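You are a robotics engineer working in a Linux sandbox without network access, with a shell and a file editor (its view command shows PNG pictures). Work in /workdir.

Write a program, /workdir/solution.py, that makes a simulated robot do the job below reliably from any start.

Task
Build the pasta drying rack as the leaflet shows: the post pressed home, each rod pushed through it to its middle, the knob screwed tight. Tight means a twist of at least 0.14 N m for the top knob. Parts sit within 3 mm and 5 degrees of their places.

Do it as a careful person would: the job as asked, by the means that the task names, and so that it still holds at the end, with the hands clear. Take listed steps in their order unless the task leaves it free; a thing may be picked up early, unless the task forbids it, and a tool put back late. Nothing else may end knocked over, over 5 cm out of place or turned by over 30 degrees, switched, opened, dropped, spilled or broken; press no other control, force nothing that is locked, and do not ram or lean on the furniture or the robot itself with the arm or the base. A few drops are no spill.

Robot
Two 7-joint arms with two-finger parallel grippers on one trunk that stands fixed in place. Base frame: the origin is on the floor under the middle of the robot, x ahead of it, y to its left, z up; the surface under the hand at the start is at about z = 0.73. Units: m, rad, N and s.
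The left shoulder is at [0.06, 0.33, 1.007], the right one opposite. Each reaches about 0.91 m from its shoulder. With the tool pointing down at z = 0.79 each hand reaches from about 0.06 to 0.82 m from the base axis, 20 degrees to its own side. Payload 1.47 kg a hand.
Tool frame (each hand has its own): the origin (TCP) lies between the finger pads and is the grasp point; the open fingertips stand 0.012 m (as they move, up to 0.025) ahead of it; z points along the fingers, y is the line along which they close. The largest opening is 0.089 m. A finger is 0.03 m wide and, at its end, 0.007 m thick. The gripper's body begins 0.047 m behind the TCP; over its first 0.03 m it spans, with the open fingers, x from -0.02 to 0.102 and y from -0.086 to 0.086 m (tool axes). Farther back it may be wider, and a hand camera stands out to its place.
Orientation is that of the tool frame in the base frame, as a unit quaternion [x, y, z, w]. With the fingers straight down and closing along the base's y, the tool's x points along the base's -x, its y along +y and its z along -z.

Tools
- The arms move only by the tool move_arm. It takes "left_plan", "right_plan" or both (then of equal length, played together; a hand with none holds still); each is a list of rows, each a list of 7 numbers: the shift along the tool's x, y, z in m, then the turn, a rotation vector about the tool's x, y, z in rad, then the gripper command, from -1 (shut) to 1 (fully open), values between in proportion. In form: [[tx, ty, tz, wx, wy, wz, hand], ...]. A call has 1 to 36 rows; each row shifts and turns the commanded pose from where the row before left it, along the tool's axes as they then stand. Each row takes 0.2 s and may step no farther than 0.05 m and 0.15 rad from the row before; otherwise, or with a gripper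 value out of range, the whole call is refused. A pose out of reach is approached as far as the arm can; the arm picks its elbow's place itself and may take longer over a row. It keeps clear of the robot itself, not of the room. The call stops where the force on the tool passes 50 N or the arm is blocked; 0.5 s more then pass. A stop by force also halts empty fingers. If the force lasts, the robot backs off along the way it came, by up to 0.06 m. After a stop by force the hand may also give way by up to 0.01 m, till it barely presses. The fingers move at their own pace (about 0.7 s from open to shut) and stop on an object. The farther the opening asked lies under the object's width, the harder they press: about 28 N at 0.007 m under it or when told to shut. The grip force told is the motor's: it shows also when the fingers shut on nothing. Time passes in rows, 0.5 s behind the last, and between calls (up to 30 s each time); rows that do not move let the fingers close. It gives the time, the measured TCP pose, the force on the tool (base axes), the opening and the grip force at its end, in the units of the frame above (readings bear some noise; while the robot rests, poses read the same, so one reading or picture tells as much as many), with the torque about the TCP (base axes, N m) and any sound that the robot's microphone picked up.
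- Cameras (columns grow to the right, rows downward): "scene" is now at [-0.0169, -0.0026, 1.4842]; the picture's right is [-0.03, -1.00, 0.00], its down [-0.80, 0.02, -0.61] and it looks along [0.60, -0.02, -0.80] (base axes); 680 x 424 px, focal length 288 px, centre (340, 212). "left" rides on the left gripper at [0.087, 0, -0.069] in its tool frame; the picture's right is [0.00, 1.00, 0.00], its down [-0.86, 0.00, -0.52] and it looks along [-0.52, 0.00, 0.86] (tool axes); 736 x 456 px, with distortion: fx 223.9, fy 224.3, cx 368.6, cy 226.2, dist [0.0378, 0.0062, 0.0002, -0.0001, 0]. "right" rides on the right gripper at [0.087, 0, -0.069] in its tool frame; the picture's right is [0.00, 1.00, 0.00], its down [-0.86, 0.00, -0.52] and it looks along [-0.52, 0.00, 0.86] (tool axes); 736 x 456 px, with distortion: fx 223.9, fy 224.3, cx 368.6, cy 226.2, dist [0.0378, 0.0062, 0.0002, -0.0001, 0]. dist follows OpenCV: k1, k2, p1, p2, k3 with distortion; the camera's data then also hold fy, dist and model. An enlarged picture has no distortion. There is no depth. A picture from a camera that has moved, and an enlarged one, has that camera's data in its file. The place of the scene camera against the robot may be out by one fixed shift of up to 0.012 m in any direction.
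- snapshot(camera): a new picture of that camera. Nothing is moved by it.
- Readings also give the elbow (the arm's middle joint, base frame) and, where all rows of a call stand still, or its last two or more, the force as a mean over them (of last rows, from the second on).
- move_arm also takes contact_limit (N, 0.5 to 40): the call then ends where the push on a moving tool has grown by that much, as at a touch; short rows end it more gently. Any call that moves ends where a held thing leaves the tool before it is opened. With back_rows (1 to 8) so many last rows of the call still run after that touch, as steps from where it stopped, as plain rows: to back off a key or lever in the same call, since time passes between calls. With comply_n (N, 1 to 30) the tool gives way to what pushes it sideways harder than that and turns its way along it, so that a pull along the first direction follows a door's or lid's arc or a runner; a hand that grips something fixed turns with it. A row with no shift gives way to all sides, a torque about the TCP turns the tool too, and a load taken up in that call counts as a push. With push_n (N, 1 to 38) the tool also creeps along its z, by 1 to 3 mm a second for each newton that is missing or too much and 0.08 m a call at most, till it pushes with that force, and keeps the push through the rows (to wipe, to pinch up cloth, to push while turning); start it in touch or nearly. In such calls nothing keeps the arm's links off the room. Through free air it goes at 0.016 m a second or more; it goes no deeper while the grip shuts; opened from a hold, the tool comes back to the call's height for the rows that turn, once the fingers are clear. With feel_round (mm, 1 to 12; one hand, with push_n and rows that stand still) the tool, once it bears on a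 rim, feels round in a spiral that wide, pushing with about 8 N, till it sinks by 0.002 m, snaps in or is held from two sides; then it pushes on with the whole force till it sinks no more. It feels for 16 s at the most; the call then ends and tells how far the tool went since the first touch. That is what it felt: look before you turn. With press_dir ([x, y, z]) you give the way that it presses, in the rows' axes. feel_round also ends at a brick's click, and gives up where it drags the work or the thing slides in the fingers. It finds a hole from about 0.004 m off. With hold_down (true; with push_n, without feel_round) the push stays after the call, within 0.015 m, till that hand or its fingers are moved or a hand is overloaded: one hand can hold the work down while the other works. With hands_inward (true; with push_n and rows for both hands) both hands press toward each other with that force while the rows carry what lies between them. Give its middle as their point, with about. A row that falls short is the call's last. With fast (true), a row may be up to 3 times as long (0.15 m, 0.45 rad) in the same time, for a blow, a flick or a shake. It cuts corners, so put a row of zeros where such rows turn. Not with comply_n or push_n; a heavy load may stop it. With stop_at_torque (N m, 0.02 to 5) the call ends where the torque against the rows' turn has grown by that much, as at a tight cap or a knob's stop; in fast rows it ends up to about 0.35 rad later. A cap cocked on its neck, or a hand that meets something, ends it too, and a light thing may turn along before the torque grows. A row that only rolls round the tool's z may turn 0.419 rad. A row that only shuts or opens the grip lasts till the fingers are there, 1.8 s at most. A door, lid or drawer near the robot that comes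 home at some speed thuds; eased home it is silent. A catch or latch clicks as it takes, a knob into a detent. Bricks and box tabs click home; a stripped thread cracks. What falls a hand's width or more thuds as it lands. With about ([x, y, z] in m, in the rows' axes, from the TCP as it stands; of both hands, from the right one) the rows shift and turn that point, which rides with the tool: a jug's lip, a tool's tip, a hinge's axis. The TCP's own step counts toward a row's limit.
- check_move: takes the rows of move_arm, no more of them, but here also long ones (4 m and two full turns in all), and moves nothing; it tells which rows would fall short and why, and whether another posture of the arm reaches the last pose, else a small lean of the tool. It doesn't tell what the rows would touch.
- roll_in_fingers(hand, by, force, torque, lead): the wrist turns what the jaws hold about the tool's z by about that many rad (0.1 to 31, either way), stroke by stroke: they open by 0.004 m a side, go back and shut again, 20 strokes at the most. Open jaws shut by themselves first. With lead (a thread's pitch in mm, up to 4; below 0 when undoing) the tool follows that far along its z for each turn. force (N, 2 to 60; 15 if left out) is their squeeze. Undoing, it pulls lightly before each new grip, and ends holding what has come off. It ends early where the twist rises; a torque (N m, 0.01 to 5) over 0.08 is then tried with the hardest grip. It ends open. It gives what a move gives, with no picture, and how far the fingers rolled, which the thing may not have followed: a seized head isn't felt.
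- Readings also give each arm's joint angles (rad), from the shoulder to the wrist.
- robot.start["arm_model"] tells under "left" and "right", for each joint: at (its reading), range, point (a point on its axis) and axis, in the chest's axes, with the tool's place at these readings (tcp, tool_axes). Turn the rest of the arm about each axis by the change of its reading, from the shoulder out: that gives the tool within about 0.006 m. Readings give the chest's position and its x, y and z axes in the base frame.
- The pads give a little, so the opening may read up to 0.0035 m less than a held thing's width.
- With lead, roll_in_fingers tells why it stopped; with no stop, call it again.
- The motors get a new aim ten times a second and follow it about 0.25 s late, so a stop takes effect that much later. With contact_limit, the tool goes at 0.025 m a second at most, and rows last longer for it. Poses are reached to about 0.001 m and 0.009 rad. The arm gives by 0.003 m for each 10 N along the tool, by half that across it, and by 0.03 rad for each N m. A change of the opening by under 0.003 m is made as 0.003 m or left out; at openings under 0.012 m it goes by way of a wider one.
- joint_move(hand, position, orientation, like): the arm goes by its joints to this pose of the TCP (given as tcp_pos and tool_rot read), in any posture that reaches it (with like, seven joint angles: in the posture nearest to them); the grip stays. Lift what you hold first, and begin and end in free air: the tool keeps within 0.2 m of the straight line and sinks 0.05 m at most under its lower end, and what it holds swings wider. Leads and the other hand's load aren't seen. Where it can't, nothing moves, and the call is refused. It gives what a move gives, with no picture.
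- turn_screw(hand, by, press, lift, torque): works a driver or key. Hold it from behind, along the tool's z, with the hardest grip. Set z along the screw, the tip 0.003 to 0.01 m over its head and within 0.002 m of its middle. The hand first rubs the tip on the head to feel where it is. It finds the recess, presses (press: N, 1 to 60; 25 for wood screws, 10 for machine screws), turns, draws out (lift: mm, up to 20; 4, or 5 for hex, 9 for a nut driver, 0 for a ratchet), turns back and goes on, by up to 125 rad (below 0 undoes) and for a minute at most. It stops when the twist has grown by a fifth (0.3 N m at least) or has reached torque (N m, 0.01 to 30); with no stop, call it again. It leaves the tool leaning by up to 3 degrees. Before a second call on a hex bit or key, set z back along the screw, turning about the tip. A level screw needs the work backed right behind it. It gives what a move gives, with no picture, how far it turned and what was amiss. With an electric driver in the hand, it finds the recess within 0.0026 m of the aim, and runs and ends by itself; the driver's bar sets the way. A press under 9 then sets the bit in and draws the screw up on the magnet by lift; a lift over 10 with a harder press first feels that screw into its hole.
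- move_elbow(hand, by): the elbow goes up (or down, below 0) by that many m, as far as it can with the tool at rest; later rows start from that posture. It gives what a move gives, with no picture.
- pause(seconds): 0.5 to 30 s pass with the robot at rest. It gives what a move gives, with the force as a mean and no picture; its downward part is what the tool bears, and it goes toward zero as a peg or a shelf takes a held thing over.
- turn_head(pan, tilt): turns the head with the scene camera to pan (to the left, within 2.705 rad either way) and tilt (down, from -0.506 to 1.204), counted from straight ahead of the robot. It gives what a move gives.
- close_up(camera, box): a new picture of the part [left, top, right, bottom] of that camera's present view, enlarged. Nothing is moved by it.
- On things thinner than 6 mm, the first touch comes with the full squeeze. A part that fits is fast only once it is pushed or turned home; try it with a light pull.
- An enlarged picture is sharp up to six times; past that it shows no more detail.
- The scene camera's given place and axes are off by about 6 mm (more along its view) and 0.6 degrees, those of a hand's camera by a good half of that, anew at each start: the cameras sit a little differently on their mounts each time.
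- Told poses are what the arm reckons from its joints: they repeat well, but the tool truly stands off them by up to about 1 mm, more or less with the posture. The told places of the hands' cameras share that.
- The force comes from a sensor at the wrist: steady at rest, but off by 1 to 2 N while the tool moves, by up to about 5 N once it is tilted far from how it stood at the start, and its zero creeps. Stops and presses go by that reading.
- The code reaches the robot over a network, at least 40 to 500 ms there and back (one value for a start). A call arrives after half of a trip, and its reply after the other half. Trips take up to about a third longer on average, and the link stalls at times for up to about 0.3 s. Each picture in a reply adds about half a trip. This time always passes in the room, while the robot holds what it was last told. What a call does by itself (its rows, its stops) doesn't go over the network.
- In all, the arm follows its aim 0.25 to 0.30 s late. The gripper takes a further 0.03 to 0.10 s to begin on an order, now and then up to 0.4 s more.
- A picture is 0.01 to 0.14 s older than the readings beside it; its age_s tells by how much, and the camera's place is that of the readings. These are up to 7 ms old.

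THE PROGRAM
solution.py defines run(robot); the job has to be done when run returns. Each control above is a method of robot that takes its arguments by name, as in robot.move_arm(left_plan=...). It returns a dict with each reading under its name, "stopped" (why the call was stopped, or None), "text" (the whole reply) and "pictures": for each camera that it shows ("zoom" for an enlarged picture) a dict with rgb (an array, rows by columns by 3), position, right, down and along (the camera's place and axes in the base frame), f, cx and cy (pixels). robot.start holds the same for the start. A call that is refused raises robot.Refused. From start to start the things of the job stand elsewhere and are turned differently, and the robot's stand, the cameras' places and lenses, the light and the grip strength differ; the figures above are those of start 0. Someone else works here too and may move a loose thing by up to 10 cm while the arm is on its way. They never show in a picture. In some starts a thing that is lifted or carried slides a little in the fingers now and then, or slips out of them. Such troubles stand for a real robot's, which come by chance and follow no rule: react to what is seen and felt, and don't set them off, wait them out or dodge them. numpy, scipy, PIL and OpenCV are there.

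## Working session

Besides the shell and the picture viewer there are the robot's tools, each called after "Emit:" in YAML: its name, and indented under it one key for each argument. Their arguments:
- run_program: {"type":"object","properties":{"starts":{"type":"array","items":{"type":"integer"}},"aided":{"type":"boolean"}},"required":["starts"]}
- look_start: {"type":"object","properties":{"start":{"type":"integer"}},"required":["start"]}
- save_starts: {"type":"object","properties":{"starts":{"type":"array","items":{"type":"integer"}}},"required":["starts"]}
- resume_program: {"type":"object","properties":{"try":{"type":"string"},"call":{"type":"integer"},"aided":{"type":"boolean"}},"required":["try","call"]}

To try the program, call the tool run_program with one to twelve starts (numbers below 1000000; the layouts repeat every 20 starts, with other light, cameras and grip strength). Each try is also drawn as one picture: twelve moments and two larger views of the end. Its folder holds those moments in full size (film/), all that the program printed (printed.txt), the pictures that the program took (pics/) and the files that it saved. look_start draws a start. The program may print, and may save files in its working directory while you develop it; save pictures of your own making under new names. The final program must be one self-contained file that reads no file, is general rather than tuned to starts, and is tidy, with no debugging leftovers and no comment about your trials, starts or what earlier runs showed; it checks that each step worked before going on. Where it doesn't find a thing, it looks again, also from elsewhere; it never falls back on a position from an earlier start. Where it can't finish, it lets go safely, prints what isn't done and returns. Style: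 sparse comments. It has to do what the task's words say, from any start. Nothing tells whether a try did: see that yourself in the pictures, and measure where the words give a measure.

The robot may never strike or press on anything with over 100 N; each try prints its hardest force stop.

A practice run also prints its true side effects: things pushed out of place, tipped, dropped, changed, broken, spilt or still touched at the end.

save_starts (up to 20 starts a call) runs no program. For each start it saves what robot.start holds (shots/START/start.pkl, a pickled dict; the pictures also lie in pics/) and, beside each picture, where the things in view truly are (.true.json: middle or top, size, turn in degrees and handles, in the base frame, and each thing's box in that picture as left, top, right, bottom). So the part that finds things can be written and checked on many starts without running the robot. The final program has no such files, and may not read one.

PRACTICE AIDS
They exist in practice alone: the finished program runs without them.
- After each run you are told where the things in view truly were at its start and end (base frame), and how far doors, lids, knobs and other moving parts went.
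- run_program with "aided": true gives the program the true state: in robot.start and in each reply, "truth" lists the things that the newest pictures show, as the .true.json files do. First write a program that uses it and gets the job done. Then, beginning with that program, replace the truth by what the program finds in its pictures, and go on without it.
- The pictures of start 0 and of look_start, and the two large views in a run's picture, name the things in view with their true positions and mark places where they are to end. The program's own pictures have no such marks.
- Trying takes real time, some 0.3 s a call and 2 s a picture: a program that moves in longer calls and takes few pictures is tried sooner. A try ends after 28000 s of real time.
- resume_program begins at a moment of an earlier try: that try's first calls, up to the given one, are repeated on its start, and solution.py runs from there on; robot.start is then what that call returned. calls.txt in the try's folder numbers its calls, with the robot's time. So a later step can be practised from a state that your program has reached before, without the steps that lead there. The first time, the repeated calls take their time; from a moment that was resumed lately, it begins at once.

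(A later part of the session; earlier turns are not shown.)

```bash
cd /workdir && sed -n 360,700p dev/p5_job.py; cat dev/p4_eyes.py
```

```text
    def post_grasp(self, T):
        side = unit(np.cross(T[:3, 2], EZ))
        return pose(carry(T, 0.15 * EZ) + 0.005 * EZ, np.column_stack([T[:3, 2], side, np.cross(T[:3, 2], side)]))

    def set_post(self):
        arm = self.right
        held = self.pick(arm, POST, self.post_grasp, 2 * POST_RADIUS, 0.062)
        top = FOOT[2] * EZ
        outward = toward(arm.outward(self.rack.T[:3, 3]))
        seat = max((pose(top), pose(top, rot(EZ * PI))), key=lambda S: (self.rack.T @ S @ inv(held))[:3, 2] @ outward)
        arm.go(raised(arm.aim, 0.22), raised(self.rack.T @ seat, 0.07) @ inv(held), step=0.025, turn=0.1, rest=1)
        held = self.in_hand(arm, POST, held)
        mouth = carry(self.rack.T, top)
        area = mouth + np.array([(x, y, z) for x in (-0.04, 0.04) for y in (-0.04, 0.04) for z in (-0.03, 0.1)])
        for height in (0.039, 0.031):
            arm.trim(raised(self.rack.T @ seat, height) @ inv(held))
            views = [self.from_side(mouth, area), self.eyes.view("scene", np.vstack([area, mouth + 0.34 * EZ]))]
            held = self.sight(arm, POST, held, views)
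        arm.heard.clear()
        self.mate(arm, self.rack.T @ seat @ inv(held), TENON[2])
        self.let_go(arm)
        self.post = Body(POST, self.rack, Frame(seat))
        self.built.append(self.post)
        arm.go(backed(arm.aim, 0.14))

    def post_top(self):
        return carry(self.post.T, POST_HEIGHT * EZ)

    def post_is_home(self):
        sounds = [line for line in self.right.heard if "snap" in line or "pop" in line]
        return bool(sounds) and "snap" in sounds[-1]

    def press_post(self):
        """Unless it has snapped in, presses the post with a fingertip on either side of its stud."""
        arm = self.right
        self.park(self.left, arm)
        self.find_rack()
        for _ in range(2):
            if self.post_is_home():
                return
            arm.width = 0.018
            goal = pose(self.post_top() + fingertip(arm.width) * EZ, down(ENTRY - PI))
            self.travel(arm, raised(goal, 0.025), rest=1)
            arm.move(raised(goal, -0.005), step=0.004, contact_limit=4)
            arm.play([arm.aim] * 14, push_n=38)
            proud = arm.tcp[2, 3] - goal[2, 3]
            arm.aim, arm.width = arm.tcp.copy(), 0.024
            arm.go(raised(goal, 0.04))
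        if proud > 3.5 * MM and not self.post_is_home():
            raise Trouble("the post will not go home")

    def turn_rack(self, k):
        """The right hand takes the post by its top, turns hole k to the entry side and holds it there."""
        arm = self.right
        turn = wrap(ENTRY - heading(self.post.T[:3, :3] @ toward(HOLES[k][1])), PI)
        top = self.post_top() - 0.012 * EZ
        start, end = pose(top, down(ENTRY - PI - turn)), pose(top, down(ENTRY - PI))
        if arm.miss(start)[0] > 0.01:
            arm.width = 0.065
            self.travel(arm, raised(start, 0.06), 0.38)
            arm.move(start, step=0.02, contact_limit=6)
        else:
            arm.grip(0.048)
        arm.trim(start)
        if abs(arm.grip(0) - 2 * POST_RADIUS) > 0.003:
            raise Trouble("the post's top was missed")
        arm.move(end, raised(end, -0.002), turn=0.07, rest=1)
        self.rack.T = pose(top, rot(EZ * turn)) @ pose(-top) @ self.rack.T

    def rod_grasp(self, T):
        back = T[:3, 2] * np.sign(T[:3, 2] @ toward(self.left.outward(T[:3, 3]) + 0.5))
        in_comb = abs(T[2, 3] - self.table - 0.024) < 0.006
        hold = rod_hold(-0.025, 0.0165) if in_comb else rod_hold(-0.025, 0.0215, 0.12)
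        return lengthwise(T[:3, 3], back, EZ) @ hold

    def feed(self, goal, zero):
        """Slides the held rod along its hole till the tool is at goal, giving way to side loads."""
        arm = self.left
        way = unit(goal[:3, 3] - arm.aim[:3, 3])
        ease, stops = [], 0
        while stops < 5:
            start = ease[0] if ease else arm.aim
            left = (goal[:3, 3] - start[:3, 3]) @ way
            stopped = arm.move(*ease, pose(way * min(left, 0.045)) @ start, step=0.0025, contact_limit=3, rest=3)
            if arm.opening < 0.008:
                break
            if left <= 0.045 and not stopped:
                return True
            stops += bool(stopped)
            side = np.cross(way, np.cross(arm.force - zero, way))
            shift = unit(side) * (0.5 + 0.3 * min(norm(side), 4)) * MM * (norm(side) > 0.8) - way * 0.002 * bool(stopped)
            ease = [pose(shift) @ arm.aim] if shift.any() else []
        return False

    def enter_rod(self, k):
        """Brings a rod and pushes its tip through hole k."""
        arm = self.left
        held = self.pick(arm, ROD, self.rod_grasp, 2 * ROD_RADIUS, 0.019)
        lay, self.last_rod = arm.tcp @ held, None
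        height, angle = HOLES[k]
        hole = lengthwise(height * EZ, toward(angle) * np.sign(self.post.T[:3, :3] @ toward(angle) @ toward(ENTRY)), EZ)
        hole = self.post.frames[1].T @ hole

        def holding(gap):
            """The tool pose with the rod's tip this far before the post."""
            rod = lengthwise(held[:3, 3], held[:3, 2] * np.sign(held[0, 2]), -EZ)
            return self.rack.T @ hole @ pose(EZ * (POST_RADIUS + gap + ROD_HALF)) @ inv(rod)

        over = raised(holding(0.06), 0.03)
        arm.go(raised(arm.aim, 0.012), raised(arm.aim, over[2, 3] - arm.aim[2, 3]), over, holding(0.035), step=0.03, turn=0.12)
        for _ in range(3):
            for gap in (0.025, 0.008):
                arm.go(holding(gap), step=0.01, rest=2)
                mouth = carry(self.rack.T @ hole, POST_RADIUS * EZ)
                views = [self.eyes.view(arm.side), self.eyes.view(arm.side, np.array([mouth, arm.tcp[:3, 3]]), 0.03),
                         self.eyes.view("scene", np.vstack([self.rack_points(), corners(ROD, arm.tcp @ held)]))]
                held = self.sight(arm, ROD, held, views)
            arm.trim(holding(0.004))
            self.feed(holding(-2 * POST_RADIUS - 0.008), arm.force)
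            offset = (inv(self.rack.T @ hole) @ arm.tcp @ held)[2, 3]
            if offset < ROD_HALF + (-0.012 if arm.opening > 0.008 else 0.012):
                arm.source, self.last_rod = None, lay
                self.rods[k] = Body(ROD, self.rack, Frame(hole), Frame(hanging(offset)))
                return
            if arm.opening < 0.008:
                raise Trouble("the rod has slipped")
            arm.move(holding(0.025), step=0.003, contact_limit=15)
        raise Trouble("the rod would not go into its hole")

    def fit_rods(self, views, rods):
        """Measures rods in their holes. Gives how well each matches."""
        for reach in (4 * MM, 10 * MM):
            for rod in rods:
                seat, slide = rod.frames[2], slide_to_ends(views, rod.T, 0.06, rod)
                seat.T = seat.T @ pose(EZ * slide * (abs(slide) > 3 * MM))
                seat.restart([0.0003, 0.0003, 0.005], [0.015, 0.015, 0])
            self.measure(views, rods, reach)
            for rod in rods:
                rod.frames[2].restart()
            shares = [max(match(view, rod, self.built) for view in views) for rod in rods]
            if min(shares) > GOOD_MATCH:
                break
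        return shares

    def rod_offset(self, k, lean):
        """Looks down on the end of rod k. Gives how far its middle stands out of the post, toward the left hand."""
        arm, rod = self.left, self.rods[k]
        clear = rod.T @ rod_hold(ROD_HALF + 0.045, 0.008, lean)
        if arm.miss(clear)[0] < 0.25 and (inv(rod.T) @ arm.aim)[1, 3] < 0.03:
            arm.grip(0.028)
            arm.go(clear, raised(clear, 0.08), step=0.025, rest=1)
        else:
            arm.width = 0.028
            self.travel(arm, raised(clear, 0.08), 0.3, rest=1)
        area = np.vstack([self.rack_points(), corners(ROD, rod.T)])
        share, = self.fit_rods([self.eyes.view(arm.side), self.eyes.view("scene", area, 0.03)], [rod])
        if share < 0.3:
            del self.rods[k]
        if share < GOOD_MATCH:
            raise Trouble("the rod is not where it was left")
        return rod.frames[2].T[2, 3]

    def straddle(self, T, lean):
        """Brings the open left fingers onto the end of the rod at T."""
        self.left.go(*(T @ rod_hold(ROD_HALF + out, 0.008, lean) for out in (0.045, -0.025)), step=0.025, rest=3)

    def centre_rod(self, k):
        """Takes rod k by its end and pushes it to its middle."""
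        arm, rod = self.left, self.rods[k]
        lean = STEEP if k == max(self.rods) else FLAT
        for _ in range(6):
            offset = self.rod_offset(k, lean)
            if abs(offset) < 1.3 * MM:
                return
            axis = chain(rod.frames[:2])
            self.straddle(axis @ hanging(offset), lean)
            zero, held = arm.force, inv(arm.tcp) @ axis @ hanging(offset)
            held[1, 3] -= carry(held, (ROD_HALF - 0.025) * EZ)[1]
            if abs(arm.grip(0) - 2 * ROD_RADIUS) > 0.003:
                continue
            if offset > 2 * POST_RADIUS:
                arm.go(raised(axis @ pose(EZ * offset) @ inv(held), 0.001), step=0.002, rest=3)
            self.feed(axis @ inv(held), zero)
            rod.frames[2].T = hanging((inv(axis) @ arm.tcp @ held)[2, 3])
        raise Trouble("the rod would not go to its middle")

    def set_rod(self, k):
        self.turn_rack(k)
        if k not in self.rods:
            self.enter_rod(k)
        self.centre_rod(k)

    def check_rods(self):
        """Looks all rods over, and centres again any that have shifted."""
        self.recover()
        self.find_rack()
        rods = dict(self.rods)
        area = np.vstack([corners(body.shape, body.T) for body in self.parts])
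        shares = self.fit_rods([self.eyes.view("scene", area)], list(rods.values()))
        good = [k for k, share in zip(rods, shares) if share > 0.4 and abs(rods[k].frames[2].T[2, 3]) < 2.2 * MM]
        strays = [k for k in range(len(HOLES)) if k not in good]
        for k in strays:
            self.set_rod(k)
        if strays:
            self.turn_rack(len(HOLES) - 1)
            self.recover()

    def knob_grasp(self, T):
        """From above; leaning if the rack's rods are near, and so as to right the knob if it lies aslant."""
        centre = middle(KNOB, T)
        lean = np.clip(6 * (0.27 - norm(self.from_rack(centre))), 0, 0.5)
        azimuth = heading(self.from_rack(centre)) if lean else self.right.outward(centre)
        if not lean and T[2, 2] < 0.99:
            azimuth += wrap(heading(T[:3, 2]) + PI / 2 - azimuth, PI)
        R = down(azimuth, lean)
        return pose(centre + 0.005 * EZ - 0.01 * R[:, 2], R)

    def fetch_knob(self):
        """Gets the knob into the right hand, in line with the fingers. Gives its pose there."""
        arm = self.right
        for _ in range(3):
            held = self.pick(arm, KNOB, self.knob_grasp, 2 * KNOB_RADIUS, 0.06)
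            if held[2, 2] < -0.997:
                return held
            centre = middle(KNOB, arm.tcp @ held)
            cells, room = self.bare_spots(0.06)
            reach = norm((cells - arm.shoulder)[:, :2], axis=1)
            cost = np.maximum(0.31 - norm(self.from_rack(cells), axis=1), 0) + np.maximum(np.abs(reach - 0.45) - 0.15, 0)
            spot = cells[np.argmax(room - cost - 0.05 * norm(cells - centre, axis=1))]
            arm.go(backed(arm.aim, 0.08))
            self.put_down(arm, pose(spot + KNOB_HEIGHT / 2 * EZ - centre) @ arm.source)
        raise Trouble("the knob will not stand upright")

    def knob_area(self):
        return self.post_top() + np.array([(x, y, z) for x in (-0.03, 0.03) for y in (-0.03, 0.03) for z in (-0.08, 0.06)])

    def set_knob(self):
        """Brings the knob and leaves it on its stud."""
        arm = self.right
        held = self.fetch_knob()

        def holding(height):
            return pose(self.post_top() + height * EZ - KNOB_HOLD @ held[:3, 3], KNOB_HOLD)

        self.travel(arm, holding(0.026), 0.4, step=0.03, rest=1)
        held = self.in_hand(arm, KNOB, held)
        for _ in range(3):
            for height in (0.022, 0.017):
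                arm.trim(holding(height))
                views = [self.from_side(self.post_top(), self.knob_area()), self.eyes.view("scene", self.knob_area()),
                         self.eyes.view("scene", self.rack_points())]
                held = self.sight(arm, KNOB, held, views)
            if held[2, 2] > -np.cos(5 * DEG):
                raise Trouble("the knob has tilted in the fingers")
            arm.trim(holding(0.015))
            arm.move(holding(0.0), step=0.0015, contact_limit=3)
            gap = (arm.tcp @ held)[2, 3] - self.post_top()[2]
            if gap < STUD_HEIGHT - 2.5 * MM:
                arm.grip(0.048)
                arm.source = None
                self.knob = Body(KNOB, self.rack, Frame(pose(EZ * (FOOT[2] + POST_HEIGHT))), Frame(pose(EZ * gap)))
                return
        raise Trouble("the knob would not go onto its stud")

    def knob_gap(self):
        """Measures how far the knob stands above the post."""
        views = [self.eyes.view("scene", self.knob_area()), self.eyes.view("scene", self.rack_points())]
        seat = self.knob.frames[2].restart([0.0003, 0.0003, 0.005], [0.03, 0.03, 0])
        self.measure(views, [self.knob], 6 * MM)
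        seat.restart()
        if match(views[0], self.knob, self.built) < 0.45:
            self.knob = None
            raise Trouble("the knob is not on the post")
        return seat.T[2, 3]

    def screw_knob(self):
        """Screws the knob down and tight, while the left fingers keep the top rod from swinging round."""
        arm, top = self.right, len(HOLES) - 1
        if self.knob is None:
            self.set_knob()
        gap = self.knob_gap()
        goal = pose(self.post_top() + (gap + KNOB_HEIGHT - 0.001) * EZ, KNOB_HOLD)
        if arm.miss(goal)[0] > 0.01:
            arm.width = 0.06
            self.travel(arm, raised(goal, 0.025), 0.4)
            arm.move(goal, step=0.02, contact_limit=6)
        arm.trim(goal)
        self.rod_offset(top, FLAT)
        self.straddle(self.rods[top].T, FLAT)
        self.left.grip(0.017)
        stiff = any(arm.roll(5 * PI, 0.1) for _ in range(4))
        self.knob.frames[2].T = pose(EZ * (arm.tcp[2, 3] - goal[2, 3] + gap))
        if self.knob_gap() > 2.5 * MM:
            if stiff:
                arm.roll(-5 * PI, 0.3)
            raise Trouble("the knob did not run down its thread")
        if not any(arm.roll(1.0, torque) for torque in (TIGHT, TIGHT, 0.8 * TIGHT)):
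            raise Trouble("the knob did not come tight")

    def steps(self):
        yield "lay the lower foot", self.set_lower_foot, ()
        yield "fit the cross foot", self.set_cross_foot, ()
        yield "stand the post in the feet", self.set_post, ()
        yield "press the post home", self.press_post, ()
        for k in range(len(HOLES)):
            yield f"rod {k + 1}", self.set_rod, (k,)
        yield "check the rods", self.check_rods, ()
        yield "check the post", self.press_post, ()
        yield "screw the knob tight", self.screw_knob, ()
        yield "look the rack over", self.check_rods, ()

    def attempt(self, name, step, arguments):
        for again in range(5):
            try:
                if again:
                    self.recover()
                if again and self.rack:
                    self.find_rack()
                step(*arguments)
                return True
            except (Trouble, self.robot.Refused) as trouble:
                print(f"{name}: {trouble}")
        return False

    def work(self, first=0):
        steps = list(self.steps())[first:]
        while steps and self.attempt(*steps[0]):
            steps.pop(0)
        if not steps:
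            print("the rack is built")
            return
        for arm in (self.left, self.right):
            with suppress(Trouble, self.robot.Refused):
                self.free(arm)
                self.park(arm)
        print("not done:", ", ".join(name for name, _, _ in steps))


def run(robot):
    Job(robot).work()
class Eyes:
    """The three cameras and how each sits on its mount."""

    def __init__(self, robot, arms, rods):
        self.robot, self.arms, self.rods = robot, arms, rods
        pictures = robot.start["pictures"]
        self.wide = {name: dict(pic, rgb=None, size=pic["rgb"].shape[1::-1]) for name, pic in pictures.items()}
        self.table = {name: table_colour(pic["rgb"]) for name, pic in pictures.items()}
        self.nominal = {side: inv(arm.tcp) @ camera_pose(self.wide[side]) for side, arm in arms.items()}
        self.nominal["scene"] = np.eye(4)
        self.mount = {name: Frame(T) for name, T in self.nominal.items()}

    def box(self, name, points, margin):
        """The part of the camera's picture that holds the points."""
        pic = self.wide[name]
        size = np.array(pic["size"], float)
        if points is None:
            return [0.0, 0.0, *map(float, size)]
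        stance = self.arms[name].tcp if name in self.arms else camera_pose(pic)
        c = carry(inv(stance @ self.mount[name].T), points)
        depth = np.maximum(c[:, 2:], 0.02)
        spots = np.concatenate([c[:, :2] + s * margin for s in (1, -1)]) / np.tile(depth, (2, 1))
        r2 = np.minimum(np.sum(spots ** 2, 1, keepdims=True), 4)
        k1, k2 = pic.get("dist", (0, 0))[:2]
        uv = np.clip(spots * (1 + k1 * r2 + k2 * r2 ** 2) * pic["f"] + [pic["cx"], pic["cy"]], 0, size)
        extent = size * np.clip((np.ptp(uv, axis=0) / size).max(), 1 / 6, 1)
        corner = np.clip((uv.min(0) + uv.max(0) - extent) / 2, 0, size - extent)
        return [float(v) for v in (*corner, *(corner + extent))]

    def view(self, name, points=None, margin=0.012):
        pic = self.robot.close_up(camera=name, box=self.box(name, points, margin))["pictures"]["zoom"]
        stance = Frame(camera_pose(pic) @ inv(self.nominal[name]), 0.5 * MM, 0.001)
        hands = [Body(Gripper(arm.opening), Frame(arm.tcp)) for arm in self.arms.values()]
        return View(pic, [stance, self.mount[name]], self.table[name], [*hands, *self.rods.values()])

    def stand(self, arm, target, azimuth, lean, distance):
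        """The tool pose from which the hand's camera sees the target clear of the fingers."""
        away = (target - arm.shoulder) * [1, 1, 0]
        R = rot(np.cross(unit(away), EZ) * np.clip(2.5 * (norm(away) - 0.58), 0, 0.5)) @ down(azimuth, lean)
        eye = target - distance * R @ rot(EY * -0.26) @ EZ
        return pose(eye - R @ self.mount[arm.side].T[:3, 3], R)
```

```bash
cd /workdir && cat dev/p2_vision.py dev/p2_shapes.py
```

```text
class Frame:
    """A pose to be estimated, with how far it may lie from its first guess (own axes)."""

    def __init__(self, T, shift=0.0, turn=0.0):
        self.T, self.prior = T.copy(), T.copy()
        self.slack = np.r_[np.broadcast_to(shift, 3), np.broadcast_to(turn, 3)].astype(float)

    def restart(self, shift=0.0, turn=0.0):
        """Takes the present estimate as the first guess."""
        self.__init__(self.T, shift, turn)
        return self


def chain(frames):
    T = np.eye(4)
    for frame in frames:
        T = T @ frame.T
    return T


def colours(rgb):
    log = np.log(cv2.GaussianBlur(rgb.astype(np.float32), (0, 0), 0.8) + 4)
    red, yellow = log[..., 0] - log[..., 1], log[..., 1] - log[..., 2]
    return np.dstack([log.mean(2), red - yellow, red + yellow])


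def table_colour(rgb):
    """Brightness, hue and saturation of the bare table, the largest wooden area in view."""
    c = colours(rgb).reshape(-1, 3)
    c = c[c[:, 0] > 3.8]
    return np.median(c[c[:, 2] > np.percentile(c[:, 2], 93) - 0.15], axis=0)


def ramp(x, a, b):
    return np.clip((x - a) / (b - a), 0, 1)


def sample(image, uv):
    uv = uv.astype(np.float32)
    flat = uv.reshape(-1, uv.shape[-2], 2)
    out = cv2.remap(image, flat[..., 0], flat[..., 1], cv2.INTER_LINEAR, borderMode=cv2.BORDER_REPLICATE)
    return out.reshape(uv.shape[:-1] + image.shape[2:])


class View:
    """An undistorted picture, the frames that place its camera, what is wood in it and what blocks the sight."""

    def __init__(self, pic, frames, table, clutter=()):
        self.frames, self.clutter = frames, list(clutter)
        self.f, self.centre = pic["f"], np.array([pic["cx"], pic["cy"]])
        self.size = np.array(pic["rgb"].shape[1::-1])
        self.rgb = cv2.GaussianBlur(pic["rgb"].astype(np.float32), (0, 0), 0.7)
        bright, hue, sat = np.moveaxis(colours(pic["rgb"]) - table.astype(np.float32), 2, 0)
        wood = ramp(sat, -0.26, -0.16)
        dark = ramp(hue + 0.12 * np.clip(sat - 0.05, 0, 0.4) + 0.04 * np.clip(-bright - 0.3, 0, 0.7), 0.025, 0.06)
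        self.maps = {"dark": wood * dark, "pale": wood * ramp(-hue, 0.035, 0.07), "wood": wood, "bright": bright}

    def project(self, X):
        c = carry(inv(chain(self.frames)), X)
        depth = np.maximum(c[..., 2], 1e-3)
        return self.centre + self.f * c[..., :2] / depth[..., None], depth

    def shows(self, uv, border=2):
        return np.all((uv > border) & (uv < self.size - 1 - border), axis=-1)


class Body:
    def __init__(self, shape, *frames):
        self.shape, self.frames = shape, frames

    @property
    def T(self):
        return chain(self.frames)


def hidden(X, eye, bodies):
    """Which of the points X can't be seen from eye."""
    ray = eye - X
    length = norm(ray, axis=1, keepdims=True)
    out = np.zeros(len(X), bool)
    for body in bodies:
        back = inv(body.T)
        start, way = carry(back, X), (ray / length) @ back[:3, :3].T
        low, high = body.shape.box
        with np.errstate(divide="ignore", invalid="ignore"):
            t = np.stack([(low - start) / way, (high - start) / way])
        near = np.maximum(np.nanmax(t.min(0), axis=1), 1.5 * MM)
        far = np.minimum(np.nanmin(t.max(0), axis=1), length[:, 0] - 0.02)
        k = np.flatnonzero((far > near) & ~out)
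        t = near[k, None] + (far - near)[k, None] * np.linspace(0.02, 0.98, 20)
        out[k] = body.shape.inside(start[k, None] + t[..., None] * way[k, None]).any(1)
    return out


def in_line(X, eye, bodies):
    """Which of the points X have one of the bodies before or behind them."""
    return hidden(X + 0.4 * unit(X - eye), eye, bodies)


def find_edges(view, body, blockers, reach, rough):
    """Looks across the body's expected edges, within reach (m), for the real ones."""
    T, eye = body.T, chain(view.frames)[:3, 3]
    P, along, outward, outline = body.shape.edges(carry(inv(T), eye))
    X = carry(T, P)
    uv, depth = view.project(X)
    keep = view.shows(uv, 4) & (depth > 0.03) & (outline | (not rough))
    keep[keep] = ~hidden(X[keep], eye, blockers)
    if rough:
        alike = [other for other in blockers if other is not body and other.shape.wood == body.shape.wood]
        keep[keep] = ~in_line(X[keep], eye, alike)
    tangent = view.project(X + along @ T[:3, :3].T * 1e-4)[0] - uv
    keep &= norm(tangent, axis=1) > 0.1e-4 * view.f / depth
    if keep.sum() < 3:
        return None
    P, X, uv, depth, tangent = P[keep], X[keep], uv[keep], depth[keep], unit(tangent[keep])
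    normal = tangent[:, ::-1] * [1, -1]
    side = view.project(X + outward[keep] @ T[:3, :3].T * 1e-4)[0] - uv
    normal *= np.where(np.sum(side * normal, 1) < 0, -1, 1)[:, None]
    scale = view.f / depth
    span = np.maximum(reach * scale, 2.5)
    stride = np.maximum(span / 12, 0.5)
    across = np.arange(-18, 19) * stride[:, None]
    breadth = np.clip(0.5 * MM * scale, 0.7, 2.0)[:, None, None] * np.linspace(-1.5, 1.5, 5)[:, None]
    spots = (uv[:, None, None] + breadth[..., None] * tangent[:, None, None]
             + across[:, None, :, None] * normal[:, None, None])
    if rough:
        line = sample(view.maps[body.shape.wood], spots).mean(1)
        total = np.cumsum(line, axis=1)
        mean = (total[:, 4:] - total[:, :-4]) / 4
        score = np.pad(mean[:, :-5] - mean[:, 5:], ((0, 0), (5, 4)))
        least = 0.3
    else:
        line = sample(view.rgb, spots).mean(1)
        change = np.pad(line[:, 2:] - line[:, :-2], ((0, 0), (1, 1), (0, 0))) / (2 * stride[:, None, None])
        tone = unit(line + 4)
        shade = np.sum(change * tone, 2)
        tint = norm(change - shade[..., None] * tone, axis=2)
        score = np.hypot(shade, 3 * tint) / (norm(line.mean(1), axis=1, keepdims=True) + 20)
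        least = 0.012
    peak = (score >= np.roll(score, 1, 1)) & (score > np.roll(score, -1, 1))
    peak &= (np.abs(across) <= span[:, None]) & view.shows(spots[:, 2])
    best = np.argmax(score * peak * np.exp(-0.7 * (across / span[:, None]) ** 2), axis=1).clip(1, 35)
    k = np.arange(len(best))
    a, b, c = score[k, best - 1], score[k, best], score[k, best + 1]
    offset = across[k, best] + stride * np.clip(0.5 * (a - c) / np.minimum(a - 2 * b + c, -1e-9), -1, 1)
    weight = peak[k, best] * ramp(b, least, 2.5 * least) * ramp(sample(view.maps["wood"], spots[:, 2]).max(1), 0.1, 0.4)
    return {"P": P, "uv": uv + offset[:, None] * normal, "normal": normal, "weight": weight, "scale": scale}


def residuals(view, body, edges):
    X = carry(body.T, edges["P"])
    uv, depth = view.project(X)
    return np.sum((uv - edges["uv"]) * edges["normal"], axis=1), X, uv, depth


def improve(found, free, noise):
    """One robust Gauss-Newton step on all free frames."""
    slot = {id(frame): 6 * i for i, frame in enumerate(free)}
    slack = np.maximum(np.concatenate([frame.slack for frame in free]), 1e-6)
    drift = [inv(frame.prior) @ frame.T for frame in free]
    H = np.diag(slack ** -2)
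    g = np.concatenate([np.r_[D[:3, 3], rotvec(D[:3, :3])] for D in drift]) / slack ** 2
    for view, body, edges in found:
        r, X, uv, depth = residuals(view, body, edges)
        n = edges["normal"]
        pull = np.column_stack([n * view.f, -np.sum(n * (uv - view.centre), 1)]) / depth[:, None]
        pull = pull @ chain(view.frames)[:3, :3].T
        J = np.zeros((len(r), len(g)))
        for frames, sign in ((body.frames, 1), (view.frames, -1)):
            T = np.eye(4)
            for frame in frames:
                T = T @ frame.T
                if id(frame) in slot:
                    twist = np.hstack([pull @ T[:3, :3], np.cross(X - T[:3, 3], pull) @ T[:3, :3]])
                    J[:, slot[id(frame)]:slot[id(frame)] + 6] += sign * twist
        sigma = np.hypot(0.5, noise * edges["scale"])
        w = edges["weight"] / (1 + (r / sigma / 1.5) ** 2) ** 2 / (2 * sigma) ** 2
        H += J.T @ (J * w[:, None])
        g += J.T @ (w * r)
    step = -slack * np.linalg.solve(H * np.outer(slack, slack), g * slack)
    for frame in free:
        s = step[slot[id(frame)]:][:6]
        frame.T = frame.T @ pose(s[:3], rot(s[3:]))


def fit(scenes, reach=8 * MM):
    """Fits bodies to pictures, from within reach (m) of their poses; scenes holds (view, bodies)."""
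    frames = [f for view, bodies in scenes for part in [view, *bodies] for f in part.frames]
    free = list({id(f): f for f in frames if f.slack.any()}.values())
    stages = [(r, True) for r in reach * 0.6 ** np.r_[0, np.arange(8)] if r > 2 * MM]
    stages += [(r * MM, False) for r in (1.6, 1.2, 0.9, 0.7)]
    for span, rough in stages:
        found = [(view, body, find_edges(view, body, bodies + view.clutter, span, rough))
                 for view, bodies in scenes for body in bodies]
        found = [item for item in found if item[2]]
        for noise in (0.6, 0.35, 0.2):
            improve(found, free, noise * span)


def match(view, body, others=()):
    """The share of the body's expected edges that the view shows in their places."""
    edges = find_edges(view, body, [body, *others, *view.clutter], 0.7 * MM, False)
    if not edges:
        return 0.0
    met = np.abs(residuals(view, body, edges)[0]) < np.hypot(1.0, 0.5 * MM * edges["scale"])
    return np.sum(met & (edges["weight"] > 0.3)) / (len(met) + 6)


def line_samples(a, b, n1, n2, gap):
    """Points on a straight edge between two faces with normals n1 and n2."""
    a, b = np.asarray(a, float), np.asarray(b, float)
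    n = max(2, int(norm(b - a) / gap))
    P = a + (b - a) * ((np.arange(n) + 0.7) / (n + 0.4))[:, None]
    return np.stack(np.broadcast_arrays(P, unit(b - a), unit(n1), unit(n2)), 1)


def ring_samples(radius, z, slope1, slope2, n):
    """Points on a circle round z between two faces; slopes are the normals' elevations."""
    radial = toward((np.arange(n) + 0.5) * 2 * PI / n)
    normals = [radial * np.cos(s) + EZ * np.sin(s) for s in (slope1, slope2)]
    return np.stack([radial * radius + EZ * z, np.cross(EZ, radial), *normals], 1)


def facing(samples, eye):
    P, along, n1, n2 = np.moveaxis(samples, 1, 0)
    a, b = np.sum(unit(eye - P) * n1, 1), np.sum(unit(eye - P) * n2, 1)
    seen = (np.maximum(a, b) > 0.08) & (np.abs(a) + np.abs(b) > 0.1)
    return P[seen], along[seen], (n1 + n2)[seen], (np.minimum(a, b) < 0)[seen]


def limbs(radius, heights, eye):
    """The two outlines of a cylinder round z."""
    half = np.arccos(min(radius / max(norm(eye[:2]), 1e-6), 1))
    radial = np.repeat(toward(heading(eye) + np.array([half, -half])), len(heights), axis=0)
    P = radial * radius + EZ * np.tile(heights, 2)[:, None]
    return P, 0 * P + EZ, radial, np.ones(len(P), bool)


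def joined(*parts):
    return [np.concatenate(columns) for columns in zip(*parts)]


class Foot:
    """A half-lapped foot: x along it, z up from the middle of its sole."""
    wood = "dark"

    def __init__(self, notch_on_top):
        self.notch_on_top = notch_on_top
        L, W, H = FOOT
        self.box = np.array([[-L, -W, 0], [L, W, H]])
        if notch_on_top:
            half = [(L, 0), (L, FOOT_END), (FOOT_FLAT, H), (NOTCH + BEVEL, H), (NOTCH, H - BEVEL), (NOTCH, H / 2)]
            rim, (a, b) = H / 2, MORTISE
        else:
            half = [(NOTCH, H / 2), (NOTCH, 0), (L, 0), (L, FOOT_END), (FOOT_FLAT, H)]
            rim, (b, a) = H, MORTISE
        corners = np.array([(x, 0, z) for x, z in half] + [(-x, 0, z) for x, z in half[::-1]])
        normals = unit(np.cross(np.roll(corners, -1, 0) - corners, -EY))
        parts = []
        for i, c in enumerate(corners):
            following = corners[(i + 1) % len(corners)]
            if norm(following - c) > 0.01:
                parts += [line_samples(c + s * W * EY, following + s * W * EY, normals[i], s * EY, 0.005) for s in (1, -1)]
            concave = abs(abs(c[0]) - NOTCH) + abs(c[2] - H / 2) < 1e-6
            if normals[i] @ normals[i - 1] < 0.5 and not concave:
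                parts.append(line_samples(c - W * EY, c + W * EY, normals[i], normals[i - 1], 0.003))
        for s in (1, -1):
            parts.append(line_samples((s * a, -b, rim), (s * a, b, rim), EZ, -s * EX, 0.0015))
            parts.append(line_samples((-a, s * b, rim), (a, s * b, rim), EZ, -s * EY, 0.0015))
        self.samples = np.concatenate(parts)

    def edges(self, eye):
        P, along, outward, outline = facing(self.samples, eye)
        return P, along, outward, outline & (np.abs(P[:, 0]) > NOTCH + 2 * MM)

    def inside(self, P):
        x, y, z = np.abs(P[..., 0]), np.abs(P[..., 1]), P[..., 2]
        top = np.interp(x, [FOOT_FLAT, FOOT[0]], [FOOT[2], FOOT_END])
        notch = (x < NOTCH + 0.3 * MM) & ((z > FOOT[2] / 2 - 0.3 * MM) == self.notch_on_top)
        a, b = MORTISE if self.notch_on_top else MORTISE[::-1]
        return (z < top - 0.2 * MM) & (z > 0) & (x < FOOT[0]) & (y < FOOT[1] - 0.2 * MM) & ~notch & ~((x < a) & (y < b))


class Post:
    """The post: z up from its shoulder, x along the wide side of its tenon."""
    wood = "pale"

    def __init__(self):
        R = POST_RADIUS
        self.box = np.array([[-R, -R, -TENON[2]], [R, R, POST_HEIGHT]])
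        a, b, depth = TENON
        parts = [ring_samples(R, 0, 0, -PI / 2, 36), ring_samples(R, POST_HEIGHT, 0, PI / 2, 36)]
        for s in (1, -1):
            parts += [line_samples((s * a, t * b, -2 * MM), (s * a, t * b, 4 * MM - depth), s * EX, t * EY, 0.0015) for t in (1, -1)]
            parts.append(line_samples((TENON_BEVEL - a, s * b, -depth), (a - TENON_BEVEL, s * b, -depth), s * EY, -EZ, 0.0015))
        self.samples = np.concatenate(parts)
        t = (np.arange(20) + 0.5) * 2 * PI / 20
        side, up = HOLE_RADIUS * np.cos(t), HOLE_RADIUS * np.sin(t)
        out = np.sqrt(R ** 2 - side ** 2)
        rim = np.column_stack([out, side, up])
        rim = np.stack([rim, unit(np.column_stack([side * up / out, -up, side])), unit(rim * [1, 1, 0]), -unit(rim * [0, 1, 1])], 1)
        self.rims = np.concatenate([rim @ rot(EZ * (angle + flip)).T + np.outer([1, 0, 0, 0], EZ * height)
                                    for height, angle in PLAIN_HOLES for flip in (0, PI)])

    def edges(self, eye):
        rims = self.rims[np.sum(unit(eye - self.rims[:, 0]) * self.rims[:, 2], 1) > 0.15]
        return joined(facing(self.samples, eye), limbs(POST_RADIUS, np.arange(0.003, POST_HEIGHT, 0.004), eye),
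                      (rims[:, 0], rims[:, 1], rims[:, 3], np.zeros(len(rims), bool)))

    def inside(self, P):
        tenon = np.all(np.abs(P) < np.subtract(TENON, 0.2 * MM), axis=-1)
        return tenon | (norm(P[..., :2], axis=-1) < POST_RADIUS - 0.3 * MM) & (P[..., 2] > 0)


class Turned:
    """A round part about z with a cylinder as its second-lowest stretch; profile holds (radius, z)."""

    def __init__(self, wood, profile, gap):
        self.wood, self.profile, self.gap = wood, np.array(profile), gap
        r, z = self.profile.T
        self.box = np.array([[-r.max(), -r.max(), z[0]], [r.max(), r.max(), z[-1]]])
        slopes = np.r_[-PI / 2, np.arctan2(-np.diff(r), np.diff(z)), PI / 2]
        self.rings = [ring_samples(r[i], z[i], slopes[i], slopes[i + 1], int(r[i] / 0.00035)) for i in range(len(r))]

    def edges(self, eye):
        parts = [facing(ring, eye) for ring in self.rings]
        parts[1:-1] = [[column[part[3]] for column in part] for part in parts[1:-1]]
        (radius, low), (_, high) = self.profile[1:3]
        return joined(*parts, limbs(radius, np.arange(low + self.gap / 2, high, self.gap), eye))

    def inside(self, P):
        r, z = self.profile.T
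        return norm(P[..., :2], axis=-1) < np.interp(P[..., 2], z, r, 0, 0) - 0.3 * MM


class Gripper:
    """What a gripper hides, in its tool frame."""
    wood = None
    box = np.array([[-0.05, -0.09, -0.3], [0.05, 0.09, 0.027]])

    def __init__(self, opening):
        self.half = opening / 2
        self.tip = fingertip(opening)

    def inside(self, P):
        x, y, z = np.abs(P[..., 0]), np.abs(P[..., 1]) - self.half, P[..., 2] - self.tip
        finger = (x < 0.017) & (y > -0.0003) & (y < 0.012 + 0.6 * np.clip(-z - 0.01, 0, 0.06)) & (z < 0.002)
        return finger | (P[..., 2] < -0.045) & (x < 0.032 + 0.3 * (-0.045 - P[..., 2])) & (np.abs(P[..., 1]) < 0.06)


def fingertip(opening):
    """How far the fingertips stand ahead of the TCP."""
    return 0.025 - 0.013 * (opening / FULL_OPENING) ** 2
```

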